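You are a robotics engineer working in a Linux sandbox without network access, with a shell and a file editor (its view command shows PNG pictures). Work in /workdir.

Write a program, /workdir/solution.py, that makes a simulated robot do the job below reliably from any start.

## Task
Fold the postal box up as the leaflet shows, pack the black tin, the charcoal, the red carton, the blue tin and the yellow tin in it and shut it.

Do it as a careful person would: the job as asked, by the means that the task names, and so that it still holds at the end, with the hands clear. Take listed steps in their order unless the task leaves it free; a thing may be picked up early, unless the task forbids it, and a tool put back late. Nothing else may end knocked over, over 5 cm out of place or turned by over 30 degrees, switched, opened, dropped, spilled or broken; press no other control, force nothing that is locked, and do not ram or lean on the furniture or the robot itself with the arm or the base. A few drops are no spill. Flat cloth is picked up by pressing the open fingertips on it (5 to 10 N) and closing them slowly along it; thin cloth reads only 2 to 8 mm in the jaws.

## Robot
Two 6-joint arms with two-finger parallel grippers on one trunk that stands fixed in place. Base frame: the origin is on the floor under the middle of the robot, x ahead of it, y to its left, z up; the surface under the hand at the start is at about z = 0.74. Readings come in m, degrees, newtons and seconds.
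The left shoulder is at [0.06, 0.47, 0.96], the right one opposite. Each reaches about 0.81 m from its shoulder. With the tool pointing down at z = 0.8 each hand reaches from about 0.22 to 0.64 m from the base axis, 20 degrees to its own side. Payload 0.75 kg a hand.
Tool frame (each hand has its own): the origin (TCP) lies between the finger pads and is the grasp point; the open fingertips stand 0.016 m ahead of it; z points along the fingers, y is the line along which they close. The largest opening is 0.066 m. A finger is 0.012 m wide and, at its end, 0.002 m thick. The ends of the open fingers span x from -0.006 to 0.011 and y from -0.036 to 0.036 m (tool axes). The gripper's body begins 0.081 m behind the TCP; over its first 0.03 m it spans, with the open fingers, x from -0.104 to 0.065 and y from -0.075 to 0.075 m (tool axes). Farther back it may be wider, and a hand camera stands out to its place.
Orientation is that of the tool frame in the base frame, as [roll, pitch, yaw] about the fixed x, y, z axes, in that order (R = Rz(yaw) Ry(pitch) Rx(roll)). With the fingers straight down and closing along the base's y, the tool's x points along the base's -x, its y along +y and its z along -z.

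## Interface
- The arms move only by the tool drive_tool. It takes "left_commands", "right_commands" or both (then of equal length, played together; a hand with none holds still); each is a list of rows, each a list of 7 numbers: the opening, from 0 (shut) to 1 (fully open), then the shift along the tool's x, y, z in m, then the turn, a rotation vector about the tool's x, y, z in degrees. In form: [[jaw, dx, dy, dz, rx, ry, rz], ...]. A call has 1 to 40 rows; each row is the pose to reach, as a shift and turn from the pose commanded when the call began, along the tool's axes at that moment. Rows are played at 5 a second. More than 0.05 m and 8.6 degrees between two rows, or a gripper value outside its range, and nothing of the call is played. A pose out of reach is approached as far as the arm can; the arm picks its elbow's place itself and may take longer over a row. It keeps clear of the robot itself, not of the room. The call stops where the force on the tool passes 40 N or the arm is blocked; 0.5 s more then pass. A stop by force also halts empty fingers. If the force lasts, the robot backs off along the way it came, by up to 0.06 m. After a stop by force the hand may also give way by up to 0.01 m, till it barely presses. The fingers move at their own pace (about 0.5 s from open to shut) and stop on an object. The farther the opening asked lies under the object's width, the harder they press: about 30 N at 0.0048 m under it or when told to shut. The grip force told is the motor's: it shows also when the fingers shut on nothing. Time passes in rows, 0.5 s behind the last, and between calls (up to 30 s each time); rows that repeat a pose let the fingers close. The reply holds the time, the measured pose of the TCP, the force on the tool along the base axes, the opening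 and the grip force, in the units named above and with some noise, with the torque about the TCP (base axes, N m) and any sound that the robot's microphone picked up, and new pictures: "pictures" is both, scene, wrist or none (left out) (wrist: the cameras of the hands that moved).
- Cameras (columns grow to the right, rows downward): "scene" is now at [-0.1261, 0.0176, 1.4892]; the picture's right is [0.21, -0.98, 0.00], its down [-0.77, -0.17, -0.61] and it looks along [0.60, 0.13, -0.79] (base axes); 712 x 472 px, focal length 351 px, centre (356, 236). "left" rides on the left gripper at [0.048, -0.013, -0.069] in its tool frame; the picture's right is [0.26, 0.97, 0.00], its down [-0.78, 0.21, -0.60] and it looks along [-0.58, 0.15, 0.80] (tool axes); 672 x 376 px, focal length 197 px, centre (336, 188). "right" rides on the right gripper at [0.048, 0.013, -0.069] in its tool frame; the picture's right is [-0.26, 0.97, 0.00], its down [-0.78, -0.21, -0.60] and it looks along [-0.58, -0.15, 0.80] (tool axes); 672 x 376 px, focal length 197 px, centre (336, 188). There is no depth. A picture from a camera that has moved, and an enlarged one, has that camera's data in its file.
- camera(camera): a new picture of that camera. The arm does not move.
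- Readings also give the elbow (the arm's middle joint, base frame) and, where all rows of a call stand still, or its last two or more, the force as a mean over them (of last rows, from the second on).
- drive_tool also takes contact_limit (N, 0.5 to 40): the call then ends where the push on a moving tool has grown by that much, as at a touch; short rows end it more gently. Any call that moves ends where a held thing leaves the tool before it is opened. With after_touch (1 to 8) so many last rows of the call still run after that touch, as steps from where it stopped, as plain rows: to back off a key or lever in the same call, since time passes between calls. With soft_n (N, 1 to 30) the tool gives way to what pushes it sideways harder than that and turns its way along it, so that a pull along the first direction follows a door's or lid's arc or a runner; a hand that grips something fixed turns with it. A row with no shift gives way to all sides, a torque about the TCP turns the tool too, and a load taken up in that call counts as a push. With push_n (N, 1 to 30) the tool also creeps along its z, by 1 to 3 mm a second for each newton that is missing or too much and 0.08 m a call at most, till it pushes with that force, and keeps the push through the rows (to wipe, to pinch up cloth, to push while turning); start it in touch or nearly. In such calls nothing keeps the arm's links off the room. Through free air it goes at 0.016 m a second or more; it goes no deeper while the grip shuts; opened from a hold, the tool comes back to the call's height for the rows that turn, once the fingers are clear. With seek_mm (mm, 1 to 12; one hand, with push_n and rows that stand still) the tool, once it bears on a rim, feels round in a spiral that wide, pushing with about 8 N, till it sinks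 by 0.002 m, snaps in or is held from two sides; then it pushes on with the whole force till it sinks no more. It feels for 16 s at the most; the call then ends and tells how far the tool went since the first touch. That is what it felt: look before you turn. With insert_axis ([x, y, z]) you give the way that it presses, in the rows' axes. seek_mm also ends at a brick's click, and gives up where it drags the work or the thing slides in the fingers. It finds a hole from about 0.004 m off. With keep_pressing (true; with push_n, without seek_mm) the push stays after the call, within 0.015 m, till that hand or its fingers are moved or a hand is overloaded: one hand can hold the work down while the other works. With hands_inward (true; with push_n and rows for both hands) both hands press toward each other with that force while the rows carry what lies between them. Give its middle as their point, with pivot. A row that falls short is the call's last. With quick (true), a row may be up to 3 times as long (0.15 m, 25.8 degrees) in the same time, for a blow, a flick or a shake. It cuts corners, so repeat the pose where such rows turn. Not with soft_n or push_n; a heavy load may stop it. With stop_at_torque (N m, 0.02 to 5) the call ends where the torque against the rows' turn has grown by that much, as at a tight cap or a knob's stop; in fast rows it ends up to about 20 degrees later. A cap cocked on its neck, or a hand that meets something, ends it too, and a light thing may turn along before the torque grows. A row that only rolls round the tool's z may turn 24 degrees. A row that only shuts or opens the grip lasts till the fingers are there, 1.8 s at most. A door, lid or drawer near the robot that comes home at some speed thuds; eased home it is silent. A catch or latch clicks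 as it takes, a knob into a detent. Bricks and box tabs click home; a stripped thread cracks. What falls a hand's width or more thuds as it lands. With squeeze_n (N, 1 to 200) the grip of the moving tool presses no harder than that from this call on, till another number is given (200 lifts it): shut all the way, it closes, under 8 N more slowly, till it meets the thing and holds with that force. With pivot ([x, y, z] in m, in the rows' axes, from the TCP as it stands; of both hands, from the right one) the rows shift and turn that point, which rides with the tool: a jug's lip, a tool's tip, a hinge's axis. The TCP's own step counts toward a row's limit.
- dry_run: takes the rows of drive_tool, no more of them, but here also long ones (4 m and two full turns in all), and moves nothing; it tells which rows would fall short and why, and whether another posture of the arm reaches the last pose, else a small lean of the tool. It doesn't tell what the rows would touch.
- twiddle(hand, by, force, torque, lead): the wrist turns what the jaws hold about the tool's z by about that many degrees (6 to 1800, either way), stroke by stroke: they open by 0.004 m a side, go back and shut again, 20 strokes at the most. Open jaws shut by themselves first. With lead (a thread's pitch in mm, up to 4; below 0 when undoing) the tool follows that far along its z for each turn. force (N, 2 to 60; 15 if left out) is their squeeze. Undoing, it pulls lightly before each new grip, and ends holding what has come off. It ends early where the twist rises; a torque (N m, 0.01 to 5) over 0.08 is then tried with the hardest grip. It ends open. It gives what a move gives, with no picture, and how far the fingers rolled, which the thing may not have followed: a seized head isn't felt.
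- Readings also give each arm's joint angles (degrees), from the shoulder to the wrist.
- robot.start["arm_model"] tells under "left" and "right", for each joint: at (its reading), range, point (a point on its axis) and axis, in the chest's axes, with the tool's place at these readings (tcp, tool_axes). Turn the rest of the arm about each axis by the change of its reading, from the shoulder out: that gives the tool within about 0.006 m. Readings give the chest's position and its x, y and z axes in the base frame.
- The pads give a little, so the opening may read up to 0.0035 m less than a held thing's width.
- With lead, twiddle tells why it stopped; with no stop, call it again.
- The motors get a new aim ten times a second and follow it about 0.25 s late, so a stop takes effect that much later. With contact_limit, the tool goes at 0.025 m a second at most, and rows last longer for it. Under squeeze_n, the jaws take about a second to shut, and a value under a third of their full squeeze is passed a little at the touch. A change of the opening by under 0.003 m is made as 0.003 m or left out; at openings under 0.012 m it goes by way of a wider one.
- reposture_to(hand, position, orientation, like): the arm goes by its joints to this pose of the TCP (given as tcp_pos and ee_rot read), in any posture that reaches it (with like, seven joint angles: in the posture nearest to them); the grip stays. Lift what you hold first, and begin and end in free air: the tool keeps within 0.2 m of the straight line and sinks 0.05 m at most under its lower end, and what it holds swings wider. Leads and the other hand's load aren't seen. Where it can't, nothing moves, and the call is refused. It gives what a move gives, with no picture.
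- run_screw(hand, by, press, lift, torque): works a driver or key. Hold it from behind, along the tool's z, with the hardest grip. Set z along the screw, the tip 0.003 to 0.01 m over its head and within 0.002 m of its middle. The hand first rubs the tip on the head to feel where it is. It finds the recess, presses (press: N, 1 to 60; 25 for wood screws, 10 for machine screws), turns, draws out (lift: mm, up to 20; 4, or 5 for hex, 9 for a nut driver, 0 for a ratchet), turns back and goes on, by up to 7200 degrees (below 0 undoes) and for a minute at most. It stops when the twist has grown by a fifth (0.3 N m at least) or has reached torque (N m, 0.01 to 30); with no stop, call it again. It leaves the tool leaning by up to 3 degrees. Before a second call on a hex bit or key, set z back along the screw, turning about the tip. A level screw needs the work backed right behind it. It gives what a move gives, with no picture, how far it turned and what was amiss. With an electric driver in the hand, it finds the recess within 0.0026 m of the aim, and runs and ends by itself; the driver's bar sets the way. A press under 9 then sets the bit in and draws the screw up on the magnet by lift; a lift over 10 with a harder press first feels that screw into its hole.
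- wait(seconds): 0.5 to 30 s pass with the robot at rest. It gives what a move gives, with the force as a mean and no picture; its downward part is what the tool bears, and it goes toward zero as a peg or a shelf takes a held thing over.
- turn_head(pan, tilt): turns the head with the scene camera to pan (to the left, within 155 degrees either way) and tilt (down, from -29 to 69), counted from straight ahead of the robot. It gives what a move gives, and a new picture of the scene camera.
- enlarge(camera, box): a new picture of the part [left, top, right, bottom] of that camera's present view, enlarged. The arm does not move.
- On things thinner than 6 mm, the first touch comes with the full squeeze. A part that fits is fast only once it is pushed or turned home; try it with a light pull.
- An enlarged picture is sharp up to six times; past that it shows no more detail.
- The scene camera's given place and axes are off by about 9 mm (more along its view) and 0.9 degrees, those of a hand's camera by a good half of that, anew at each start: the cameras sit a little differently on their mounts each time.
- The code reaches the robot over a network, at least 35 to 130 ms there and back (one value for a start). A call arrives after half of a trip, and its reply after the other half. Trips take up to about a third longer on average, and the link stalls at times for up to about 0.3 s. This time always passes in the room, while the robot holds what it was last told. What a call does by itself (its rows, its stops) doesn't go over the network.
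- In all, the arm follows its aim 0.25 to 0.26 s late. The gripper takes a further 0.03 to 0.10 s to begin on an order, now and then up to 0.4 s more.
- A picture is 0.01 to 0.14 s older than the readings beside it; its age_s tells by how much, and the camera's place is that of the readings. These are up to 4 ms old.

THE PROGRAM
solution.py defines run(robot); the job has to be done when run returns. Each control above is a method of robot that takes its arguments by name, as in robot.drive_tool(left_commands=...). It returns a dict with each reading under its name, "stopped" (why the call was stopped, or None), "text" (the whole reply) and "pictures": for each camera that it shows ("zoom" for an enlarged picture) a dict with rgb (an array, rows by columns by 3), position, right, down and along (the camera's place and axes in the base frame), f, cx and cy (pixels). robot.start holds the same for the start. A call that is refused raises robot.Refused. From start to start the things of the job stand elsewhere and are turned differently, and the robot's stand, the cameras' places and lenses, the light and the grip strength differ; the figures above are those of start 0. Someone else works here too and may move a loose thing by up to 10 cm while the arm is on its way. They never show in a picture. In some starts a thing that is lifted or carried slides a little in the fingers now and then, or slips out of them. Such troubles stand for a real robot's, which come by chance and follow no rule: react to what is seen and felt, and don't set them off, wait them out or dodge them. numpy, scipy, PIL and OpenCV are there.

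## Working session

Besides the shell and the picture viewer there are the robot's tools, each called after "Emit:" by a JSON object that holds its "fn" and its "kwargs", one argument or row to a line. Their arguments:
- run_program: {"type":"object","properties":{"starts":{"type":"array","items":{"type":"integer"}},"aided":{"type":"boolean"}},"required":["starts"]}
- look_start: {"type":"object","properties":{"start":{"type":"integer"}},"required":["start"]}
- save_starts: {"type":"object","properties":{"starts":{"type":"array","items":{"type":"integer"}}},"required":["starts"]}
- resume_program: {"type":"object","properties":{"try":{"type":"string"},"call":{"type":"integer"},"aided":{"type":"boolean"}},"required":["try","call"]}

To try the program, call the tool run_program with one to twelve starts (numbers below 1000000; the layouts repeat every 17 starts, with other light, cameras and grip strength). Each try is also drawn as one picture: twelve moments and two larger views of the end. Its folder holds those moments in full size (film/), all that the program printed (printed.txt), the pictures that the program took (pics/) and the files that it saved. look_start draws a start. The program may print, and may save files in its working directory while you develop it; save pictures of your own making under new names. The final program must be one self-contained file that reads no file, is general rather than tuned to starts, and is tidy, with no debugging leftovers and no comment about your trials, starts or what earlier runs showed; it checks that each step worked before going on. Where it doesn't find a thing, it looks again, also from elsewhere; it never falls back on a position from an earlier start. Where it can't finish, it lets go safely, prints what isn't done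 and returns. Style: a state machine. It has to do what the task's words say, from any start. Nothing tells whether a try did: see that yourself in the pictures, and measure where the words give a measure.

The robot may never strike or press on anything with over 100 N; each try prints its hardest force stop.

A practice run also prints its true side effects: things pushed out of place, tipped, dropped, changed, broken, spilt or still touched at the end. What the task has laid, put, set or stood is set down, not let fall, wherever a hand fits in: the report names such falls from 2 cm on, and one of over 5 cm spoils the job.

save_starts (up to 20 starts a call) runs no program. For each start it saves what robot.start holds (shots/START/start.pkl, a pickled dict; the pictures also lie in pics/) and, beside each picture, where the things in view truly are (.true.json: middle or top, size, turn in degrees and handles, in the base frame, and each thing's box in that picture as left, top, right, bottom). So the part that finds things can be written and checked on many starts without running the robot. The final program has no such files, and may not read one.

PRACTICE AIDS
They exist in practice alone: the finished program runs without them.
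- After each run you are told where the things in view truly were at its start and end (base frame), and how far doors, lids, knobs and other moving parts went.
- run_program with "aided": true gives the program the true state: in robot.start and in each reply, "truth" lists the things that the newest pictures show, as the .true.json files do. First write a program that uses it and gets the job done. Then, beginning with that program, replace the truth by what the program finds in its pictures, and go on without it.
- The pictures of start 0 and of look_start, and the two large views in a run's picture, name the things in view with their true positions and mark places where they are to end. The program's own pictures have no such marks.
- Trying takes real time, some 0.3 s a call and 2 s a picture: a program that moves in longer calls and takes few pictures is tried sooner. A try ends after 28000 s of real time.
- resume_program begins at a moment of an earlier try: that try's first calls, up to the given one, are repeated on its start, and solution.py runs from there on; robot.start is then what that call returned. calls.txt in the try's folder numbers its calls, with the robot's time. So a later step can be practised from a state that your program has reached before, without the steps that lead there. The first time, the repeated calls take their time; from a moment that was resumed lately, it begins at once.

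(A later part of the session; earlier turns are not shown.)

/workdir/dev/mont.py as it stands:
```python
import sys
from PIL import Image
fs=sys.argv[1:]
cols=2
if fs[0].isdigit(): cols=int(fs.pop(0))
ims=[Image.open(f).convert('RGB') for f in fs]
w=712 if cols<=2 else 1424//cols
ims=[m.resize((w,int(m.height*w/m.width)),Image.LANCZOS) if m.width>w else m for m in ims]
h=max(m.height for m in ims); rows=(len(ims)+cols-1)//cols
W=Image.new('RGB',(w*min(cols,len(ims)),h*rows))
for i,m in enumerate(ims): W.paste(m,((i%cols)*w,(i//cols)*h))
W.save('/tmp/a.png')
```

Emit:
{"fn": "run_program", "kwargs": {
  "starts": [240,241,242,244,245,246,247,252,260]
}}

```text
start 240: the program ran to its end; ended at 1097 s after 601 calls; force stops 0; side effects: none; picture: runs/111_start240/film.png
truly, at the start (base frame, m): postal box middle [0.443, -0.089, 0.741], turned -179.0 degrees; black tin middle [0.576, 0.196, 0.758], turned -84.0 degrees; postal box inside top [0.443, -0.091, 0.743], turned -179.0 degrees; charcoal middle [0.501, 0.197, 0.758], turned -91.0 degrees; red carton middle [0.436, 0.198, 0.757], turned -98.0 degrees; blue tin middle [0.371, 0.235, 0.758], turned -91.0 degrees; yellow tin middle [0.34, 0.166, 0.758], turned -91.0 degrees; postal box right side middle [0.323, -0.09, 0.741], turned to 0.0 degrees (shut 90.0, open 0.0); postal box right back ear middle [0.324, -0.195, 0.741], turned to 0.0 degrees (shut 90.0, open 0.0); postal box right front ear middle [0.322, 0.017, 0.741], turned to -0.0 degrees (shut 90.0, open 0.0); order board middle [0.456, 0.198, 0.744], turned -91.0 degrees; postal box back wall middle [0.444, -0.195, 0.741], turned to -0.0 degrees (shut 90.0, open 0.0); postal box front wall middle [0.442, 0.017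, 0.741], turned to -0.0 degrees (shut 90.0, open 0.0); picture ledge middle [0.505, 0.322, 0.748], turned 0.0 degrees; postal box wall top middle [0.442, 0.044, 0.741], turned to -0.0 degrees (shut 90.0, open 0.0); postal box inner wall middle [0.442, 0.071, 0.741], turned to 0.0 degrees (shut 90.0, open 0.0)
truly, at the end (base frame, m): postal box middle [0.357, -0.034, 0.741], turned -173.0 degrees; black tin middle [0.363, -0.065, 0.753], turned -83.0 degrees; postal box inside top [0.358, -0.035, 0.743], turned -173.0 degrees; charcoal middle [0.418, -0.047, 0.753], turned -83.0 degrees; red carton middle [0.308, -0.068, 0.752], turned -84.0 degrees; blue tin middle [0.364, 0.012, 0.753], turned -85.0 degrees; yellow tin middle [0.309, 0.002, 0.753], turned -84.0 degrees; ledge peg middle [0.333, 0.54, 0.747], turned -90.0 degrees; top rail middle [0.35, 0.4, 0.746], turned -90.0 degrees; folded yellow painting shirt middle [0.46, -0.575, 0.771], turned -89.0 degrees; wing nut middle [0.335, 0.592, 0.749], turned -90.0 degrees; folded yellow painting shirt middle [0.47, -0.57, 0.75], turned -91.0 degrees; easel foot middle [0.5, 0.47, 0.766], turned -90.0 degrees; wing nut middle [0.335, 0.658, 0.749], turned -90.0 degrees; easel upright middle [0.505, 0.413, 0.749], turned -90.0 degrees; weighted easel sole middle [0.485, 0.625, 0.754], turned -90.0 degrees
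truly, parts that move: postal box right side turns from 90 (shut) to 0 (open) degrees: 0 at the start, -0.9 to 148.1 on the way, 89.9 at the end; postal box right back ear turns from 90 (shut) to 0 (open) degrees: 0 at the start, -28.6 to 153.9 on the way, 89.4 at the end; postal box right front ear turns from 90 (shut) to 0 (open) degrees: -0 at the start, -27.8 to 146.7 on the way, 89.6 at the end; postal box back wall turns from 90 (shut) to 0 (open) degrees: -0 at the start, -1 to 90.5 on the way, 87.4 at the end; postal box front wall turns from 90 (shut) to 0 (open) degrees: -0 at the start, -2.3 to 90.5 on the way, 89.4 at the end; postal box wall top turns from 90 (shut) to 0 (open) degrees: -0 at the start, -0.3 to 97.4 on the way, 94.2 at the end; postal box inner wall turns from 90 (shut) to 0 (open) degrees: 0 at the start, 0 to 108.3 on the way, 85 at the end; postal box lid flap turns from 90 (shut) to 0 (open) degrees: 0 at the start, -17.4 to 118.3 on the way, 85.6 at the end

start 241: the program ran to its end; ended at 1051 s after 565 calls; force stops 0; side effects: none; picture: runs/111_start241/film.png
truly, at the start (base frame, m): postal box middle [0.441, -0.193, 0.742], turned -150.0 degrees; black tin middle [0.546, 0.134, 0.758], turned -84.0 degrees; postal box inside top [0.442, -0.195, 0.743], turned -150.0 degrees; charcoal middle [0.471, 0.135, 0.758], turned -91.0 degrees; red carton middle [0.406, 0.135, 0.757], turned -98.0 degrees; blue tin middle [0.342, 0.172, 0.758], turned -91.0 degrees; yellow tin middle [0.311, 0.103, 0.758], turned -91.0 degrees; postal box wall top middle [0.373, -0.079, 0.742], turned to 0.0 degrees (shut 90.0, open 0.0); postal box inner wall middle [0.36, -0.055, 0.742], turned to 0.0 degrees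 (shut 90.0, open 0.0); postal box front wall middle [0.387, -0.102, 0.742], turned to -0.0 degrees (shut 90.0, open 0.0); postal box right front ear middle [0.283, -0.162, 0.742], turned to -0.0 degrees (shut 90.0, open 0.0); order board middle [0.426, 0.135, 0.744], turned -91.0 degrees; postal box right side middle [0.337, -0.255, 0.742], turned to -0.0 degrees (shut 90.0, open 0.0); postal box left front ear middle [0.49, -0.04, 0.742], turned to -0.0 degrees (shut 90.0, open 0.0); postal box left side middle [0.545, -0.132, 0.742], turned to -0.0 degrees (shut 90.0, open 0.0); postal box back wall middle [0.495, -0.285, 0.742], turned to 0.0 degrees (shut 90.0, open 0.0)
truly, at the end (base frame, m): postal box middle [0.35, -0.038, 0.741], turned -175.0 degrees; black tin middle [0.351, -0.064, 0.753], turned -85.0 degrees; postal box inside top [0.35, -0.04, 0.743], turned -175.0 degrees; charcoal middle [0.409, -0.053, 0.753], turned -84.0 degrees; red carton middle [0.298, -0.069, 0.752], turned -85.0 degrees; blue tin middle [0.354, 0.008, 0.753], turned -85.0 degrees; yellow tin middle [0.298, 0.003, 0.753], turned -85.0 degrees; ledge peg middle [0.333, 0.49, 0.747], turned -90.0 degrees; wing nut middle [0.335, 0.542, 0.749], turned -90.0 degrees; top rail middle [0.35, 0.35, 0.746], turned -90.0 degrees; folded yellow painting shirt middle [0.46, -0.625, 0.771], turned -89.0 degrees; wing nut middle [0.335, 0.608, 0.749], turned -90.0 degrees; folded yellow painting shirt middle [0.47, -0.62, 0.75], turned -91.0 degrees; ledge peg middle [0.333, 0.66, 0.747], turned -90.0 degrees; easel foot middle [0.5, 0.42, 0.766], turned -90.0 degrees; weighted easel sole middle [0.485, 0.575, 0.754], turned -90.0 degrees
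truly, parts that move: postal box wall top turns from 90 (shut) to 0 (open) degrees: 0 at the start, -0.3 to 97.3 on the way, 92.2 at the end; postal box inner wall turns from 90 (shut) to 0 (open) degrees: 0 at the start, 0 to 108.6 on the way, 87 at the end; postal box front wall turns from 90 (shut) to 0 (open) degrees: -0 at the start, -1.7 to 90.5 on the way, 89.4 at the end; postal box right front ear turns from 90 (shut) to 0 (open) degrees: -0 at the start, -26.7 to 146.9 on the way, 89.6 at the end; postal box right side turns from 90 (shut) to 0 (open) degrees: -0 at the start, -0.3 to 147.5 on the way, 89.6 at the end; postal box left front ear turns from 90 (shut) to 0 (open) degrees: -0 at the start, -28.1 to 145.6 on the way, 89.6 at the end; postal box left side turns from 90 (shut) to 0 (open) degrees: -0 at the start, -0.5 to 148.4 on the way, 89.5 at the end; postal box back wall turns from 90 (shut) to 0 (open) degrees: 0 at the start, -0.9 to 90.5 on the way, 87.4 at the end

start 242: the program ran to its end; ended at 997 s after 548 calls; force stops 0; side effects: none; picture: runs/111_start242/film.png
truly, at the start (base frame, m): postal box middle [0.424, -0.18, 0.741], turned -170.0 degrees; black tin middle [0.571, 0.11, 0.758], turned -80.0 degrees; postal box inside top [0.424, -0.181, 0.743], turned -170.0 degrees; charcoal middle [0.496, 0.107, 0.758], turned -88.0 degrees; red carton middle [0.431, 0.104, 0.757], turned -94.0 degrees; blue tin middle [0.365, 0.137, 0.758], turned -87.0 degrees; yellow tin middle [0.338, 0.065, 0.758], turned -87.0 degrees; postal box front wall middle [0.405, -0.075, 0.741], turned to -0.0 degrees (shut 90.0, open 0.0); postal box right side middle [0.305, -0.201, 0.741], turned to 0.0 degrees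 (shut 90.0, open 0.0); postal box wall top middle [0.4, -0.049, 0.741], turned to -0.0 degrees (shut 90.0, open 0.0); postal box right front ear middle [0.286, -0.095, 0.741], turned to -0.0 degrees (shut 90.0, open 0.0); postal box inner wall middle [0.395, -0.022, 0.741], turned to -0.0 degrees (shut 90.0, open 0.0); postal box back wall middle [0.442, -0.284, 0.741], turned to -0.0 degrees (shut 90.0, open 0.0); postal box left side middle [0.542, -0.158, 0.741], turned to 0.0 degrees (shut 90.0, open 0.0); postal box left front ear middle [0.523, -0.053, 0.741], turned to -0.0 degrees (shut 90.0, open 0.0); postal box right back ear middle [0.324, -0.304, 0.741], turned to 0.0 degrees (shut 90.0, open 0.0)
truly, at the end (base frame, m): postal box middle [0.361, -0.067, 0.741], turned -175.0 degrees; black tin middle [0.363, -0.096, 0.753], turned -85.0 degrees; postal box inside top [0.361, -0.069, 0.743], turned -175.0 degrees; charcoal middle [0.422, -0.083, 0.753], turned -84.0 degrees; red carton middle [0.311, -0.099, 0.752], turned -86.0 degrees; blue tin middle [0.365, -0.025, 0.753], turned -81.0 degrees; yellow tin middle [0.309, -0.03, 0.753], turned -81.0 degrees; ledge peg middle [0.333, 0.49, 0.747], turned -90.0 degrees; wing nut middle [0.335, 0.542, 0.749], turned -90.0 degrees; top rail middle [0.35, 0.35, 0.746], turned -90.0 degrees; folded yellow painting shirt middle [0.46, -0.625, 0.771], turned -89.0 degrees; wing nut middle [0.335, 0.608, 0.749], turned -90.0 degrees; folded yellow painting shirt middle [0.47, -0.62, 0.75], turned -91.0 degrees; easel foot middle [0.5, 0.42, 0.766], turned -90.0 degrees; ledge peg middle [0.333, 0.66, 0.747], turned -90.0 degrees; weighted easel sole middle [0.485, 0.575, 0.754], turned -90.0 degrees
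truly, parts that move: postal box front wall turns from 90 (shut) to 0 (open) degrees: -0 at the start, -1.2 to 90.5 on the way, 89.4 at the end; postal box right side turns from 90 (shut) to 0 (open) degrees: 0 at the start, -1 to 148.3 on the way, 90.1 at the end; postal box wall top turns from 90 (shut) to 0 (open) degrees: -0 at the start, -0.3 to 97.2 on the way, 94.6 at the end; postal box right front ear turns from 90 (shut) to 0 (open) degrees: -0 at the start, -28 to 146.4 on the way, 89.6 at the end; postal box inner wall turns from 90 (shut) to 0 (open) degrees: -0 at the start, -0 to 109.9 on the way, 84.6 at the end; postal box back wall turns from 90 (shut) to 0 (open) degrees: -0 at the start, -1.6 to 90.5 on the way, 87.4 at the end; postal box left side turns from 90 (shut) to 0 (open) degrees: 0 at the start, -0.2 to 151.3 on the way, 89.9 at the end; postal box left front ear turns from 90 (shut) to 0 (open) degrees: -0 at the start, -39.2 to 145.2 on the way, 89.6 at the end

start 244: the program ran to its end; ended at 1019 s after 557 calls; force stops 0; side effects: none; picture: runs/111_start244/film.png
truly, at the start (base frame, m): postal box middle [0.453, -0.114, 0.741], turned -178.0 degrees; black tin middle [0.544, 0.149, 0.758], turned -82.0 degrees; postal box inside top [0.453, -0.116, 0.743], turned -178.0 degrees; charcoal middle [0.469, 0.147, 0.758], turned -89.0 degrees; red carton middle [0.404, 0.146, 0.757], turned -96.0 degrees; blue tin middle [0.338, 0.181, 0.758], turned -89.0 degrees; yellow tin middle [0.309, 0.11, 0.758], turned -89.0 degrees; order board middle [0.424, 0.146, 0.744], turned -89.0 degrees; postal box right side middle [0.332, -0.119, 0.741], turned to 0.0 degrees (shut 90.0, open 0.0); picture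 ledge middle [0.505, 0.272, 0.748], turned 0.0 degrees; top rail middle [0.35, 0.35, 0.746], turned -90.0 degrees; postal box right back ear middle [0.337, -0.224, 0.741], turned to 0.0 degrees (shut 90.0, open 0.0); postal box right front ear middle [0.328, -0.011, 0.741], turned to -0.0 degrees (shut 90.0, open 0.0); postal box inner wall middle [0.446, 0.046, 0.741], turned to 0.0 degrees (shut 90.0, open 0.0); postal box back wall middle [0.457, -0.219, 0.741], turned to -0.0 degrees (shut 90.0, open 0.0); postal box wall top middle [0.447, 0.019, 0.741], turned to -0.0 degrees (shut 90.0, open 0.0)
truly, at the end (base frame, m): postal box middle [0.348, -0.04, 0.741], turned -174.0 degrees; black tin middle [0.349, -0.065, 0.753], turned -84.0 degrees; postal box inside top [0.348, -0.041, 0.743], turned -174.0 degrees; charcoal middle [0.406, -0.055, 0.753], turned -84.0 degrees; red carton middle [0.297, -0.071, 0.752], turned -84.0 degrees; blue tin middle [0.354, 0.007, 0.753], turned -84.0 degrees; yellow tin middle [0.298, -0.001, 0.753], turned -84.0 degrees; ledge peg middle [0.334, 0.49, 0.747], turned -90.0 degrees; wing nut middle [0.335, 0.542, 0.749], turned -90.0 degrees; top rail middle [0.35, 0.35, 0.746], turned -90.0 degrees; folded yellow painting shirt middle [0.46, -0.625, 0.771], turned -89.0 degrees; wing nut middle [0.335, 0.608, 0.749], turned -90.0 degrees; folded yellow painting shirt middle [0.47, -0.621, 0.75], turned -91.0 degrees; ledge peg middle [0.334, 0.66, 0.747], turned -90.0 degrees; easel foot middle [0.5, 0.42, 0.766], turned -90.0 degrees; weighted easel sole middle [0.485, 0.575, 0.754], turned -90.0 degrees
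truly, parts that move: postal box right side turns from 90 (shut) to 0 (open) degrees: 0 at the start, -0.6 to 148.2 on the way, 89.7 at the end; postal box right back ear turns from 90 (shut) to 0 (open) degrees: 0 at the start, -28.9 to 154.3 on the way, 90.2 at the end; postal box right front ear turns from 90 (shut) to 0 (open) degrees: -0 at the start, -27.8 to 145.8 on the way, 89.6 at the end; postal box inner wall turns from 90 (shut) to 0 (open) degrees: 0 at the start, 0 to 110.6 on the way, 85.7 at the end; postal box back wall turns from 90 (shut) to 0 (open) degrees: -0 at the start, -0.7 to 90.5 on the way, 87.4 at the end; postal box wall top turns from 90 (shut) to 0 (open) degrees: -0 at the start, -0.3 to 97 on the way, 93.5 at the end; postal box lid flap turns from 90 (shut) to 0 (open) degrees: 0 at the start, -17.8 to 117.8 on the way, 86.1 at the end; postal box left back ear turns from 90 (shut) to 0 (open) degrees: 0 at the start, -28.7 to 154.1 on the way, 89.4 at the end

start 245: the program ran to its end; ended at 1070 s after 569 calls; force stops 0; side effects: none; picture: runs/111_start245/film.png
truly, at the start (base frame, m): postal box middle [0.452, -0.181, 0.741], turned 162.0 degrees; black tin middle [0.55, 0.144, 0.758], turned -78.0 degrees; postal box inside top [0.451, -0.183, 0.743], turned 162.0 degrees; charcoal middle [0.475, 0.137, 0.758], turned -86.0 degrees; red carton middle [0.411, 0.132, 0.757], turned -92.0 degrees; blue tin middle [0.343, 0.162, 0.758], turned -85.0 degrees; yellow tin middle [0.319, 0.09, 0.758], turned -85.0 degrees; order board middle [0.43, 0.133, 0.744], turned -85.0 degrees; postal box right side middle [0.337, -0.144, 0.741], turned to 0.0 degrees (shut 90.0, open 0.0); postal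 box right front ear middle [0.37, -0.041, 0.741], turned to -0.0 degrees (shut 90.0, open 0.0); top rail middle [0.35, 0.35, 0.746], turned -90.0 degrees; postal box right back ear middle [0.304, -0.244, 0.741], turned to 0.0 degrees (shut 90.0, open 0.0); picture ledge middle [0.505, 0.272, 0.748], turned 0.0 degrees; postal box inner wall middle [0.501, -0.029, 0.741], turned to 0.0 degrees (shut 90.0, open 0.0); postal box back wall middle [0.419, -0.282, 0.741], turned to -0.0 degrees (shut 90.0, open 0.0); postal box front wall middle [0.484, -0.08, 0.741], turned to -0.0 degrees (shut 90.0, open 0.0)
truly, at the end (base frame, m): postal box middle [0.353, -0.044, 0.741], turned -174.0 degrees; black tin middle [0.357, -0.072, 0.753], turned -84.0 degrees; postal box inside top [0.354, -0.046, 0.743], turned -174.0 degrees; charcoal middle [0.415, -0.062, 0.753], turned -84.0 degrees; red carton middle [0.302, -0.076, 0.752], turned -84.0 degrees; blue tin middle [0.361, -0.002, 0.753], turned -83.0 degrees; yellow tin middle [0.304, -0.008, 0.753], turned -79.0 degrees; ledge peg middle [0.334, 0.49, 0.747], turned -90.0 degrees; wing nut middle [0.335, 0.542, 0.749], turned -90.0 degrees; top rail middle [0.35, 0.35, 0.746], turned -90.0 degrees; folded yellow painting shirt middle [0.46, -0.625, 0.771], turned -89.0 degrees; wing nut middle [0.335, 0.608, 0.749], turned -90.0 degrees; folded yellow painting shirt middle [0.47, -0.621, 0.75], turned -91.0 degrees; easel foot middle [0.5, 0.42, 0.766], turned -90.0 degrees; ledge peg middle [0.334, 0.66, 0.747], turned -90.0 degrees; weighted easel sole middle [0.485, 0.575, 0.754], turned -90.0 degrees
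truly, parts that move: postal box right side turns from 90 (shut) to 0 (open) degrees: 0 at the start, -0.8 to 152.9 on the way, 90.6 at the end; postal box right front ear turns from 90 (shut) to 0 (open) degrees: -0 at the start, -45.2 to 147 on the way, 89.6 at the end; postal box right back ear turns from 90 (shut) to 0 (open) degrees: 0 at the start, -46 to 153.2 on the way, 89.5 at the end; postal box inner wall turns from 90 (shut) to 0 (open) degrees: 0 at the start, 0 to 111.1 on the way, 85.1 at the end; postal box back wall turns from 90 (shut) to 0 (open) degrees: -0 at the start, -1.2 to 90.5 on the way, 87.4 at the end; postal box front wall turns from 90 (shut) to 0 (open) degrees: -0 at the start, -2.3 to 90.5 on the way, 89.4 at the end; postal box lid flap turns from 90 (shut) to 0 (open) degrees: 0 at the start, -17.1 to 116.9 on the way, 85.6 at the end; postal box lid turns from 90 (shut) to 0 (open) degrees: 0 at the start, -0.5 to 94 on the way, 94 at the end
setback: the blue tin is not where it was

start 246: the program ran to its end; ended at 1050 s after 584 calls; force stops 0; side effects: none; picture: runs/111_start246/film.png
truly, at the start (base frame, m): postal box middle [0.499, -0.282, 0.741], turned -158.0 degrees; black tin middle [0.599, 0.057, 0.758], turned -83.0 degrees; postal box inside top [0.499, -0.284, 0.743], turned -158.0 degrees; charcoal middle [0.524, 0.057, 0.758], turned -91.0 degrees; red carton middle [0.459, 0.058, 0.757], turned -97.0 degrees; blue tin middle [0.394, 0.094, 0.758], turned -90.0 degrees; yellow tin middle [0.364, 0.024, 0.758], turned -90.0 degrees; top rail middle [0.4, 0.25, 0.746], turned -90.0 degrees; order board middle [0.479, 0.058, 0.744], turned -90.0 degrees; picture ledge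 middle [0.555, 0.172, 0.748], turned 0.0 degrees; postal box right side middle [0.387, -0.327, 0.741], turned to 0.0 degrees (shut 90.0, open 0.0); easel upright middle [0.556, 0.263, 0.749], turned -90.0 degrees; postal box right front ear middle [0.347, -0.228, 0.741], turned to -0.0 degrees (shut 90.0, open 0.0); postal box front wall middle [0.459, -0.184, 0.741], turned to -0.0 degrees (shut 90.0, open 0.0); postal box wall top middle [0.449, -0.159, 0.741], turned to -0.0 degrees (shut 90.0, open 0.0); easel foot middle [0.55, 0.32, 0.766], turned -90.0 degrees
truly, at the end (base frame, m): postal box middle [0.392, -0.114, 0.741], turned -179.0 degrees; black tin middle [0.39, -0.142, 0.753], turned -89.0 degrees; postal box inside top [0.392, -0.116, 0.743], turned -179.0 degrees; charcoal middle [0.45, -0.138, 0.753], turned -88.0 degrees; red carton middle [0.335, -0.138, 0.752], turned -87.0 degrees; blue tin middle [0.401, -0.072, 0.753], turned -88.0 degrees; yellow tin middle [0.343, -0.074, 0.753], turned -97.0 degrees; wing nut middle [0.385, 0.442, 0.749], turned -90.0 degrees; wing nut middle [0.385, 0.508, 0.749], turned -90.0 degrees; ledge peg middle [0.384, 0.39, 0.747], turned -90.0 degrees; ledge peg middle [0.384, 0.56, 0.747], turned -90.0 degrees; picture clamp middle [0.388, 0.633, 0.749], turned -90.0 degrees; top rail middle [0.4, 0.25, 0.746], turned -90.0 degrees; weighted easel sole middle [0.535, 0.475, 0.754], turned -90.0 degrees; folded yellow painting shirt middle [0.51, -0.725, 0.771], turned -89.0 degrees; mast knob middle [0.357, 0.715, 0.748], turned -90.0 degrees
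truly, parts that move: postal box right side turns from 90 (shut) to 0 (open) degrees: 0 at the start, -0.8 to 150.5 on the way, 90 at the end; postal box right front ear turns from 90 (shut) to 0 (open) degrees: -0 at the start, -36.5 to 145 on the way, 89.6 at the end; postal box front wall turns from 90 (shut) to 0 (open) degrees: -0 at the start, -2.7 to 90.6 on the way, 89.4 at the end; postal box wall top turns from 90 (shut) to 0 (open) degrees: -0 at the start, -0.3 to 97.2 on the way, 93.8 at the end; postal box right lid wing turns from 90 (shut) to 0 (open) degrees: 0 at the start, -1 to 150 on the way, 88.6 at the end; postal box right back ear turns from 90 (shut) to 0 (open) degrees: 0 at the start, -37.6 to 154.2 on the way, 89.5 at the end; postal box left back ear turns from 90 (shut) to 0 (open) degrees: 0 at the start, -36.9 to 152.5 on the way, 89.4 at the end; postal box back wall turns from 90 (shut) to 0 (open) degrees: -0 at the start, -1.2 to 90.5 on the way, 87.4 at the end

start 247: the program ran to its end; ended at 1067 s after 567 calls; force stops 0; side effects: none; picture: runs/111_start247/film.png
truly, at the start (base frame, m): postal box middle [0.359, -0.235, 0.741], turned 161.0 degrees; black tin middle [0.529, 0.053, 0.758], turned -78.0 degrees; postal box inside top [0.358, -0.236, 0.743], turned 161.0 degrees; charcoal middle [0.454, 0.047, 0.758], turned -86.0 degrees; red carton middle [0.389, 0.041, 0.757], turned -92.0 degrees; blue tin middle [0.322, 0.072, 0.758], turned -85.0 degrees; yellow tin middle [0.298, -0.001, 0.758], turned -85.0 degrees; order board middle [0.409, 0.043, 0.744], turned -85.0 degrees; postal box left side middle [0.473, -0.274, 0.741], turned to 0.0 degrees (shut 90.0, open 0.0);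 postal box left back ear middle [0.438, -0.373, 0.741], turned to 0.0 degrees (shut 90.0, open 0.0); picture ledge middle [0.455, 0.172, 0.748], turned 0.0 degrees; postal box back wall middle [0.324, -0.335, 0.741], turned to -0.0 degrees (shut 90.0, open 0.0); top rail middle [0.3, 0.25, 0.746], turned -90.0 degrees; postal box left lid wing middle [0.394, -0.469, 0.741], turned to 0.0 degrees (shut 90.0, open 0.0); postal box left front ear middle [0.508, -0.173, 0.741], turned to -0.0 degrees (shut 90.0, open 0.0); easel upright middle [0.456, 0.263, 0.749], turned -90.0 degrees
truly, at the end (base frame, m): postal box middle [0.37, -0.122, 0.741], turned -173.0 degrees; black tin middle [0.374, -0.152, 0.753], turned -84.0 degrees; postal box inside top [0.37, -0.124, 0.743], turned -173.0 degrees; charcoal middle [0.43, -0.141, 0.753], turned -82.0 degrees; red carton middle [0.321, -0.153, 0.752], turned -84.0 degrees; blue tin middle [0.373, -0.079, 0.753], turned -78.0 degrees; yellow tin middle [0.318, -0.087, 0.753], turned -78.0 degrees; wing nut middle [0.285, 0.442, 0.749], turned -90.0 degrees; wing nut middle [0.285, 0.508, 0.749], turned -90.0 degrees; ledge peg middle [0.284, 0.39, 0.747], turned -90.0 degrees; ledge peg middle [0.284, 0.56, 0.747], turned -90.0 degrees; weighted easel sole middle [0.435, 0.475, 0.754], turned -90.0 degrees; folded yellow painting shirt middle [0.41, -0.725, 0.771], turned -89.0 degrees; picture clamp middle [0.288, 0.633, 0.749], turned -90.0 degrees; folded yellow painting shirt middle [0.42, -0.721, 0.75], turned -91.0 degrees; easel foot middle [0.45, 0.32, 0.766], turned -90.0 degrees
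truly, parts that move: postal box left side turns from 90 (shut) to 0 (open) degrees: 0 at the start, -0.1 to 150.3 on the way, 90.8 at the end; postal box left back ear turns from 90 (shut) to 0 (open) degrees: 0 at the start, -36.9 to 153.5 on the way, 89.5 at the end; postal box back wall turns from 90 (shut) to 0 (open) degrees: -0 at the start, -1 to 90.5 on the way, 87.4 at the end; postal box left lid wing turns from 90 (shut) to 0 (open) degrees: 0 at the start, 0 to 150.5 on the way, 88.9 at the end; postal box left front ear turns from 90 (shut) to 0 (open) degrees: -0 at the start, -35.7 to 145.5 on the way, 89.6 at the end; postal box lid flap turns from 90 (shut) to 0 (open) degrees: 0 at the start, -19.7 to 118.7 on the way, 85.6 at the end; postal box lid turns from 90 (shut) to 0 (open) degrees: -0 at the start, -0.5 to 94.2 on the way, 94.1 at the end; postal box front wall turns from 90 (shut) to 0 (open) degrees: -0 at the start, -1.7 to 90.5 on the way, 89.4 at the end

start 252: the program ran to its end; ended at 1079 s after 578 calls; force stops 0; side effects: none; picture: runs/111_start252/film.png
truly, at the start (base frame, m): postal box middle [0.42, -0.142, 0.741], turned -168.0 degrees; black tin middle [0.544, 0.13, 0.758], turned -85.0 degrees; postal box inside top [0.421, -0.144, 0.743], turned -168.0 degrees; charcoal middle [0.469, 0.133, 0.758], turned -92.0 degrees; red carton middle [0.404, 0.135, 0.757], turned -99.0 degrees; blue tin middle [0.34, 0.173, 0.758], turned -92.0 degrees; yellow tin middle [0.308, 0.104, 0.758], turned -92.0 degrees; order board middle [0.424, 0.134, 0.744], turned -92.0 degrees; postal box right front ear middle [0.28, -0.063, 0.741], turned to -0.0 degrees (shut 90.0, open 0.0); postal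 box right side middle [0.302, -0.168, 0.741], turned to 0.0 degrees (shut 90.0, open 0.0); postal box front wall middle [0.398, -0.039, 0.741], turned to -0.0 degrees (shut 90.0, open 0.0); postal box inner wall middle [0.386, 0.014, 0.741], turned to 0.0 degrees (shut 90.0, open 0.0); postal box wall top middle [0.392, -0.012, 0.741], turned to -0.0 degrees (shut 90.0, open 0.0); postal box right back ear middle [0.325, -0.271, 0.741], turned to 0.0 degrees (shut 90.0, open 0.0); postal box back wall middle [0.443, -0.246, 0.741], turned to -0.0 degrees (shut 90.0, open 0.0); top rail middle [0.35, 0.35, 0.746], turned -90.0 degrees
truly, at the end (base frame, m): postal box middle [0.351, -0.039, 0.741], turned -174.0 degrees; black tin middle [0.354, -0.068, 0.753], turned -84.0 degrees; postal box inside top [0.352, -0.04, 0.743], turned -174.0 degrees; charcoal middle [0.41, -0.055, 0.753], turned -84.0 degrees; red carton middle [0.299, -0.069, 0.752], turned -84.0 degrees; blue tin middle [0.357, 0.006, 0.753], turned -86.0 degrees; yellow tin middle [0.299, 0.001, 0.753], turned -87.0 degrees; ledge peg middle [0.334, 0.49, 0.747], turned -90.0 degrees; wing nut middle [0.335, 0.542, 0.749], turned -90.0 degrees; top rail middle [0.35, 0.35, 0.746], turned -90.0 degrees; folded yellow painting shirt middle [0.46, -0.625, 0.771], turned -89.0 degrees; wing nut middle [0.335, 0.608, 0.749], turned -90.0 degrees; folded yellow painting shirt middle [0.47, -0.621, 0.75], turned -91.0 degrees; ledge peg middle [0.334, 0.66, 0.747], turned -90.0 degrees; easel foot middle [0.5, 0.42, 0.766], turned -90.0 degrees; weighted easel sole middle [0.485, 0.575, 0.754], turned -90.0 degrees
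truly, parts that move: postal box right front ear turns from 90 (shut) to 0 (open) degrees: -0 at the start, -34.3 to 146.5 on the way, 89.6 at the end; postal box right side turns from 90 (shut) to 0 (open) degrees: 0 at the start, -0.9 to 150 on the way, 89.7 at the end; postal box front wall turns from 90 (shut) to 0 (open) degrees: -0 at the start, -2.3 to 90.5 on the way, 89.4 at the end; postal box inner wall turns from 90 (shut) to 0 (open) degrees: 0 at the start, 0 to 110.6 on the way, 88.3 at the end; postal box wall top turns from 90 (shut) to 0 (open) degrees: -0 at the start, -0.3 to 98.2 on the way, 90.8 at the end; postal box right back ear turns from 90 (shut) to 0 (open) degrees: 0 at the start, -35.7 to 149.8 on the way, 89.5 at the end; postal box back wall turns from 90 (shut) to 0 (open) degrees: -0 at the start, -0.9 to 90.5 on the way, 87.5 at the end; postal box right lid wing turns from 90 (shut) to 0 (open) degrees: 0 at the start, 0 to 150.8 on the way, 89.2 at the end

start 260: the program ran to its end; ended at 1111 s after 606 calls; force stops 0; side effects: none; picture: runs/111_start260/film.png
truly, at the start (base frame, m): postal box middle [0.385, -0.185, 0.741], turned 172.0 degrees; black tin middle [0.53, 0.088, 0.758], turned -81.0 degrees; postal box inside top [0.385, -0.186, 0.743], turned 172.0 degrees; charcoal middle [0.455, 0.085, 0.758], turned -88.0 degrees; red carton middle [0.39, 0.083, 0.757], turned -95.0 degrees; blue tin middle [0.323, 0.116, 0.758], turned -88.0 degrees; yellow tin middle [0.296, 0.045, 0.758], turned -88.0 degrees; postal box right front ear middle [0.28, -0.062, 0.741], turned to -0.0 degrees (shut 90.0, open 0.0); postal box front wall middle [0.399, -0.08, 0.741], turned to -0.0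 degrees (shut 90.0, open 0.0); postal box right side middle [0.265, -0.169, 0.741], turned to 0.0 degrees (shut 90.0, open 0.0); postal box wall top middle [0.403, -0.053, 0.741], turned to -0.0 degrees (shut 90.0, open 0.0); postal box inner wall middle [0.406, -0.026, 0.741], turned to -0.0 degrees (shut 90.0, open 0.0); order board middle [0.41, 0.083, 0.744], turned -88.0 degrees; postal box right back ear middle [0.252, -0.273, 0.741], turned to 0.0 degrees (shut 90.0, open 0.0); postal box back wall middle [0.371, -0.289, 0.741], turned to -0.0 degrees (shut 90.0, open 0.0); picture ledge middle [0.455, 0.222, 0.748], turned 0.0 degrees
truly, at the end (base frame, m): postal box middle [0.359, -0.072, 0.741], turned -180.0 degrees; black tin middle [0.36, -0.103, 0.753], turned -89.0 degrees; postal box inside top [0.359, -0.074, 0.743], turned -180.0 degrees; charcoal middle [0.42, -0.095, 0.753], turned -90.0 degrees; red carton middle [0.305, -0.099, 0.752], turned -88.0 degrees; blue tin middle [0.368, -0.029, 0.753], turned -87.0 degrees; yellow tin middle [0.313, -0.031, 0.753], turned -87.0 degrees; ledge peg middle [0.283, 0.44, 0.747], turned -90.0 degrees; wing nut middle [0.285, 0.492, 0.749], turned -90.0 degrees; wing nut middle [0.285, 0.558, 0.749], turned -90.0 degrees; folded yellow painting shirt middle [0.41, -0.675, 0.771], turned -89.0 degrees; folded yellow painting shirt middle [0.42, -0.67, 0.75], turned -91.0 degrees; weighted easel sole middle [0.435, 0.525, 0.754], turned -90.0 degrees; ledge peg middle [0.283, 0.61, 0.747], turned -90.0 degrees; top rail middle [0.3, 0.3, 0.746], turned -90.0 degrees; easel foot middle [0.45, 0.37, 0.766], turned -90.0 degrees
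truly, parts that move: postal box right front ear turns from 90 (shut) to 0 (open) degrees: -0 at the start, -42.3 to 147.3 on the way, 89.6 at the end; postal box front wall turns from 90 (shut) to 0 (open) degrees: -0 at the start, -3.2 to 90.6 on the way, 89.4 at the end; postal box right side turns from 90 (shut) to 0 (open) degrees: 0 at the start, -0.5 to 152.1 on the way, 90.5 at the end; postal box wall top turns from 90 (shut) to 0 (open) degrees: -0 at the start, -0.2 to 97.2 on the way, 94.3 at the end; postal box inner wall turns from 90 (shut) to 0 (open) degrees: -0 at the start, -0 to 112.1 on the way, 84.9 at the end; postal box right back ear turns from 90 (shut) to 0 (open) degrees: 0 at the start, -43.1 to 154.5 on the way, 90 at the end; postal box back wall turns from 90 (shut) to 0 (open) degrees: -0 at the start, -1 to 90.5 on the way, 87.4 at the end; postal box lid flap turns from 90 (shut) to 0 (open) degrees: 0 at the start, -17.3 to 118.2 on the way, 86.8 at the end
setback: it slipped from the fingers
setback: it slipped from the fingers
setback: it slipped from the fingers
```

```bash
cd /workdir && cat dev/ends.sh; bash dev/ends.sh 111; python3 dev/mont.py 4 $(ls runs/111_start260/pics/*_zoom.png | sort -V | tail -20) 2>/dev/null; python3 -c "
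import cv2; a=cv2.imread('/tmp/a.png'); cv2.imwrite('/tmp/b.png',cv2.resize(a,None,fx=1500/a.shape[1],fy=1500/a.shape[1],interpolation=cv2.INTER_AREA))"; bash dev/ends.sh 111; grep -n -B12 -A3 "slipped from" src/*.py | head -60
```

```text
#!/bin/bash
# last zoom picture of each try of a run
python3 /workdir/dev/mont.py 4 $(for d in /workdir/runs/$1_*; do ls $d/pics/*_zoom.png | sort -V | tail -1; done); ls -d /workdir/runs/$1_* | xargs -n1 basename | tr '\n' ' '
111_start240 111_start241 111_start242 111_start244 111_start245 111_start246 111_start247 111_start252 111_start260 111_start240 111_start241 111_start242 111_start244 111_start245 111_start246 111_start247 111_start252 111_start260 src/f_sides.py-15-
src/f_sides.py-16-def land_on_card(arm, finger=0):
src/f_sides.py-17-    tip = arm.land(finger)
src/f_sides.py-18-    if tip[2] > TABLE + CARD + 0.01:
src/f_sides.py-19-        raise Setback('something lies on the card')
src/f_sides.py-20-    return tip
src/f_sides.py-21-
src/f_sides.py-22-
src/f_sides.py-23-def confirm(rig, held, what):
src/f_sides.py-24-    """End a fold once the hands are clear. It has failed if the card left the fingers on the way."""
src/f_sides.py-25-    rig.trail = []
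src/f_sides.py-26-    if not held:
src/f_sides.py:27:        raise Setback(f'the {what} slipped from the fingers')
src/f_sides.py-28-
src/f_sides.py-29-
src/f_sides.py-30-def ear_lift_way(box, s, pitch, lean, opening=OPEN, force=0, ask=None, pin=None):
--
src/j_pack.py-174-
src/j_pack.py-175-
src/j_pack.py-176-@contextmanager
src/j_pack.py-177-def holding(arm):
src/j_pack.py-178-    """Watch over a carried thing. Once it has slipped out, the hand's way back is straight up."""
src/j_pack.py-179-    held = arm.opening
src/j_pack.py-180-    try:
src/j_pack.py-181-        yield
src/j_pack.py-182-    finally:
src/j_pack.py-183-        if arm.opening < held - 0.004:
src/j_pack.py-184-            rise = max(0, CARRY_LEVEL + 0.03 - arm.tip()[2])
src/j_pack.py-185-            arm.rig.trail = [{arm: [shifted(arm.here, rise * Z), arm.here]}]
src/j_pack.py:186:            raise Setback('it slipped from the fingers')
```

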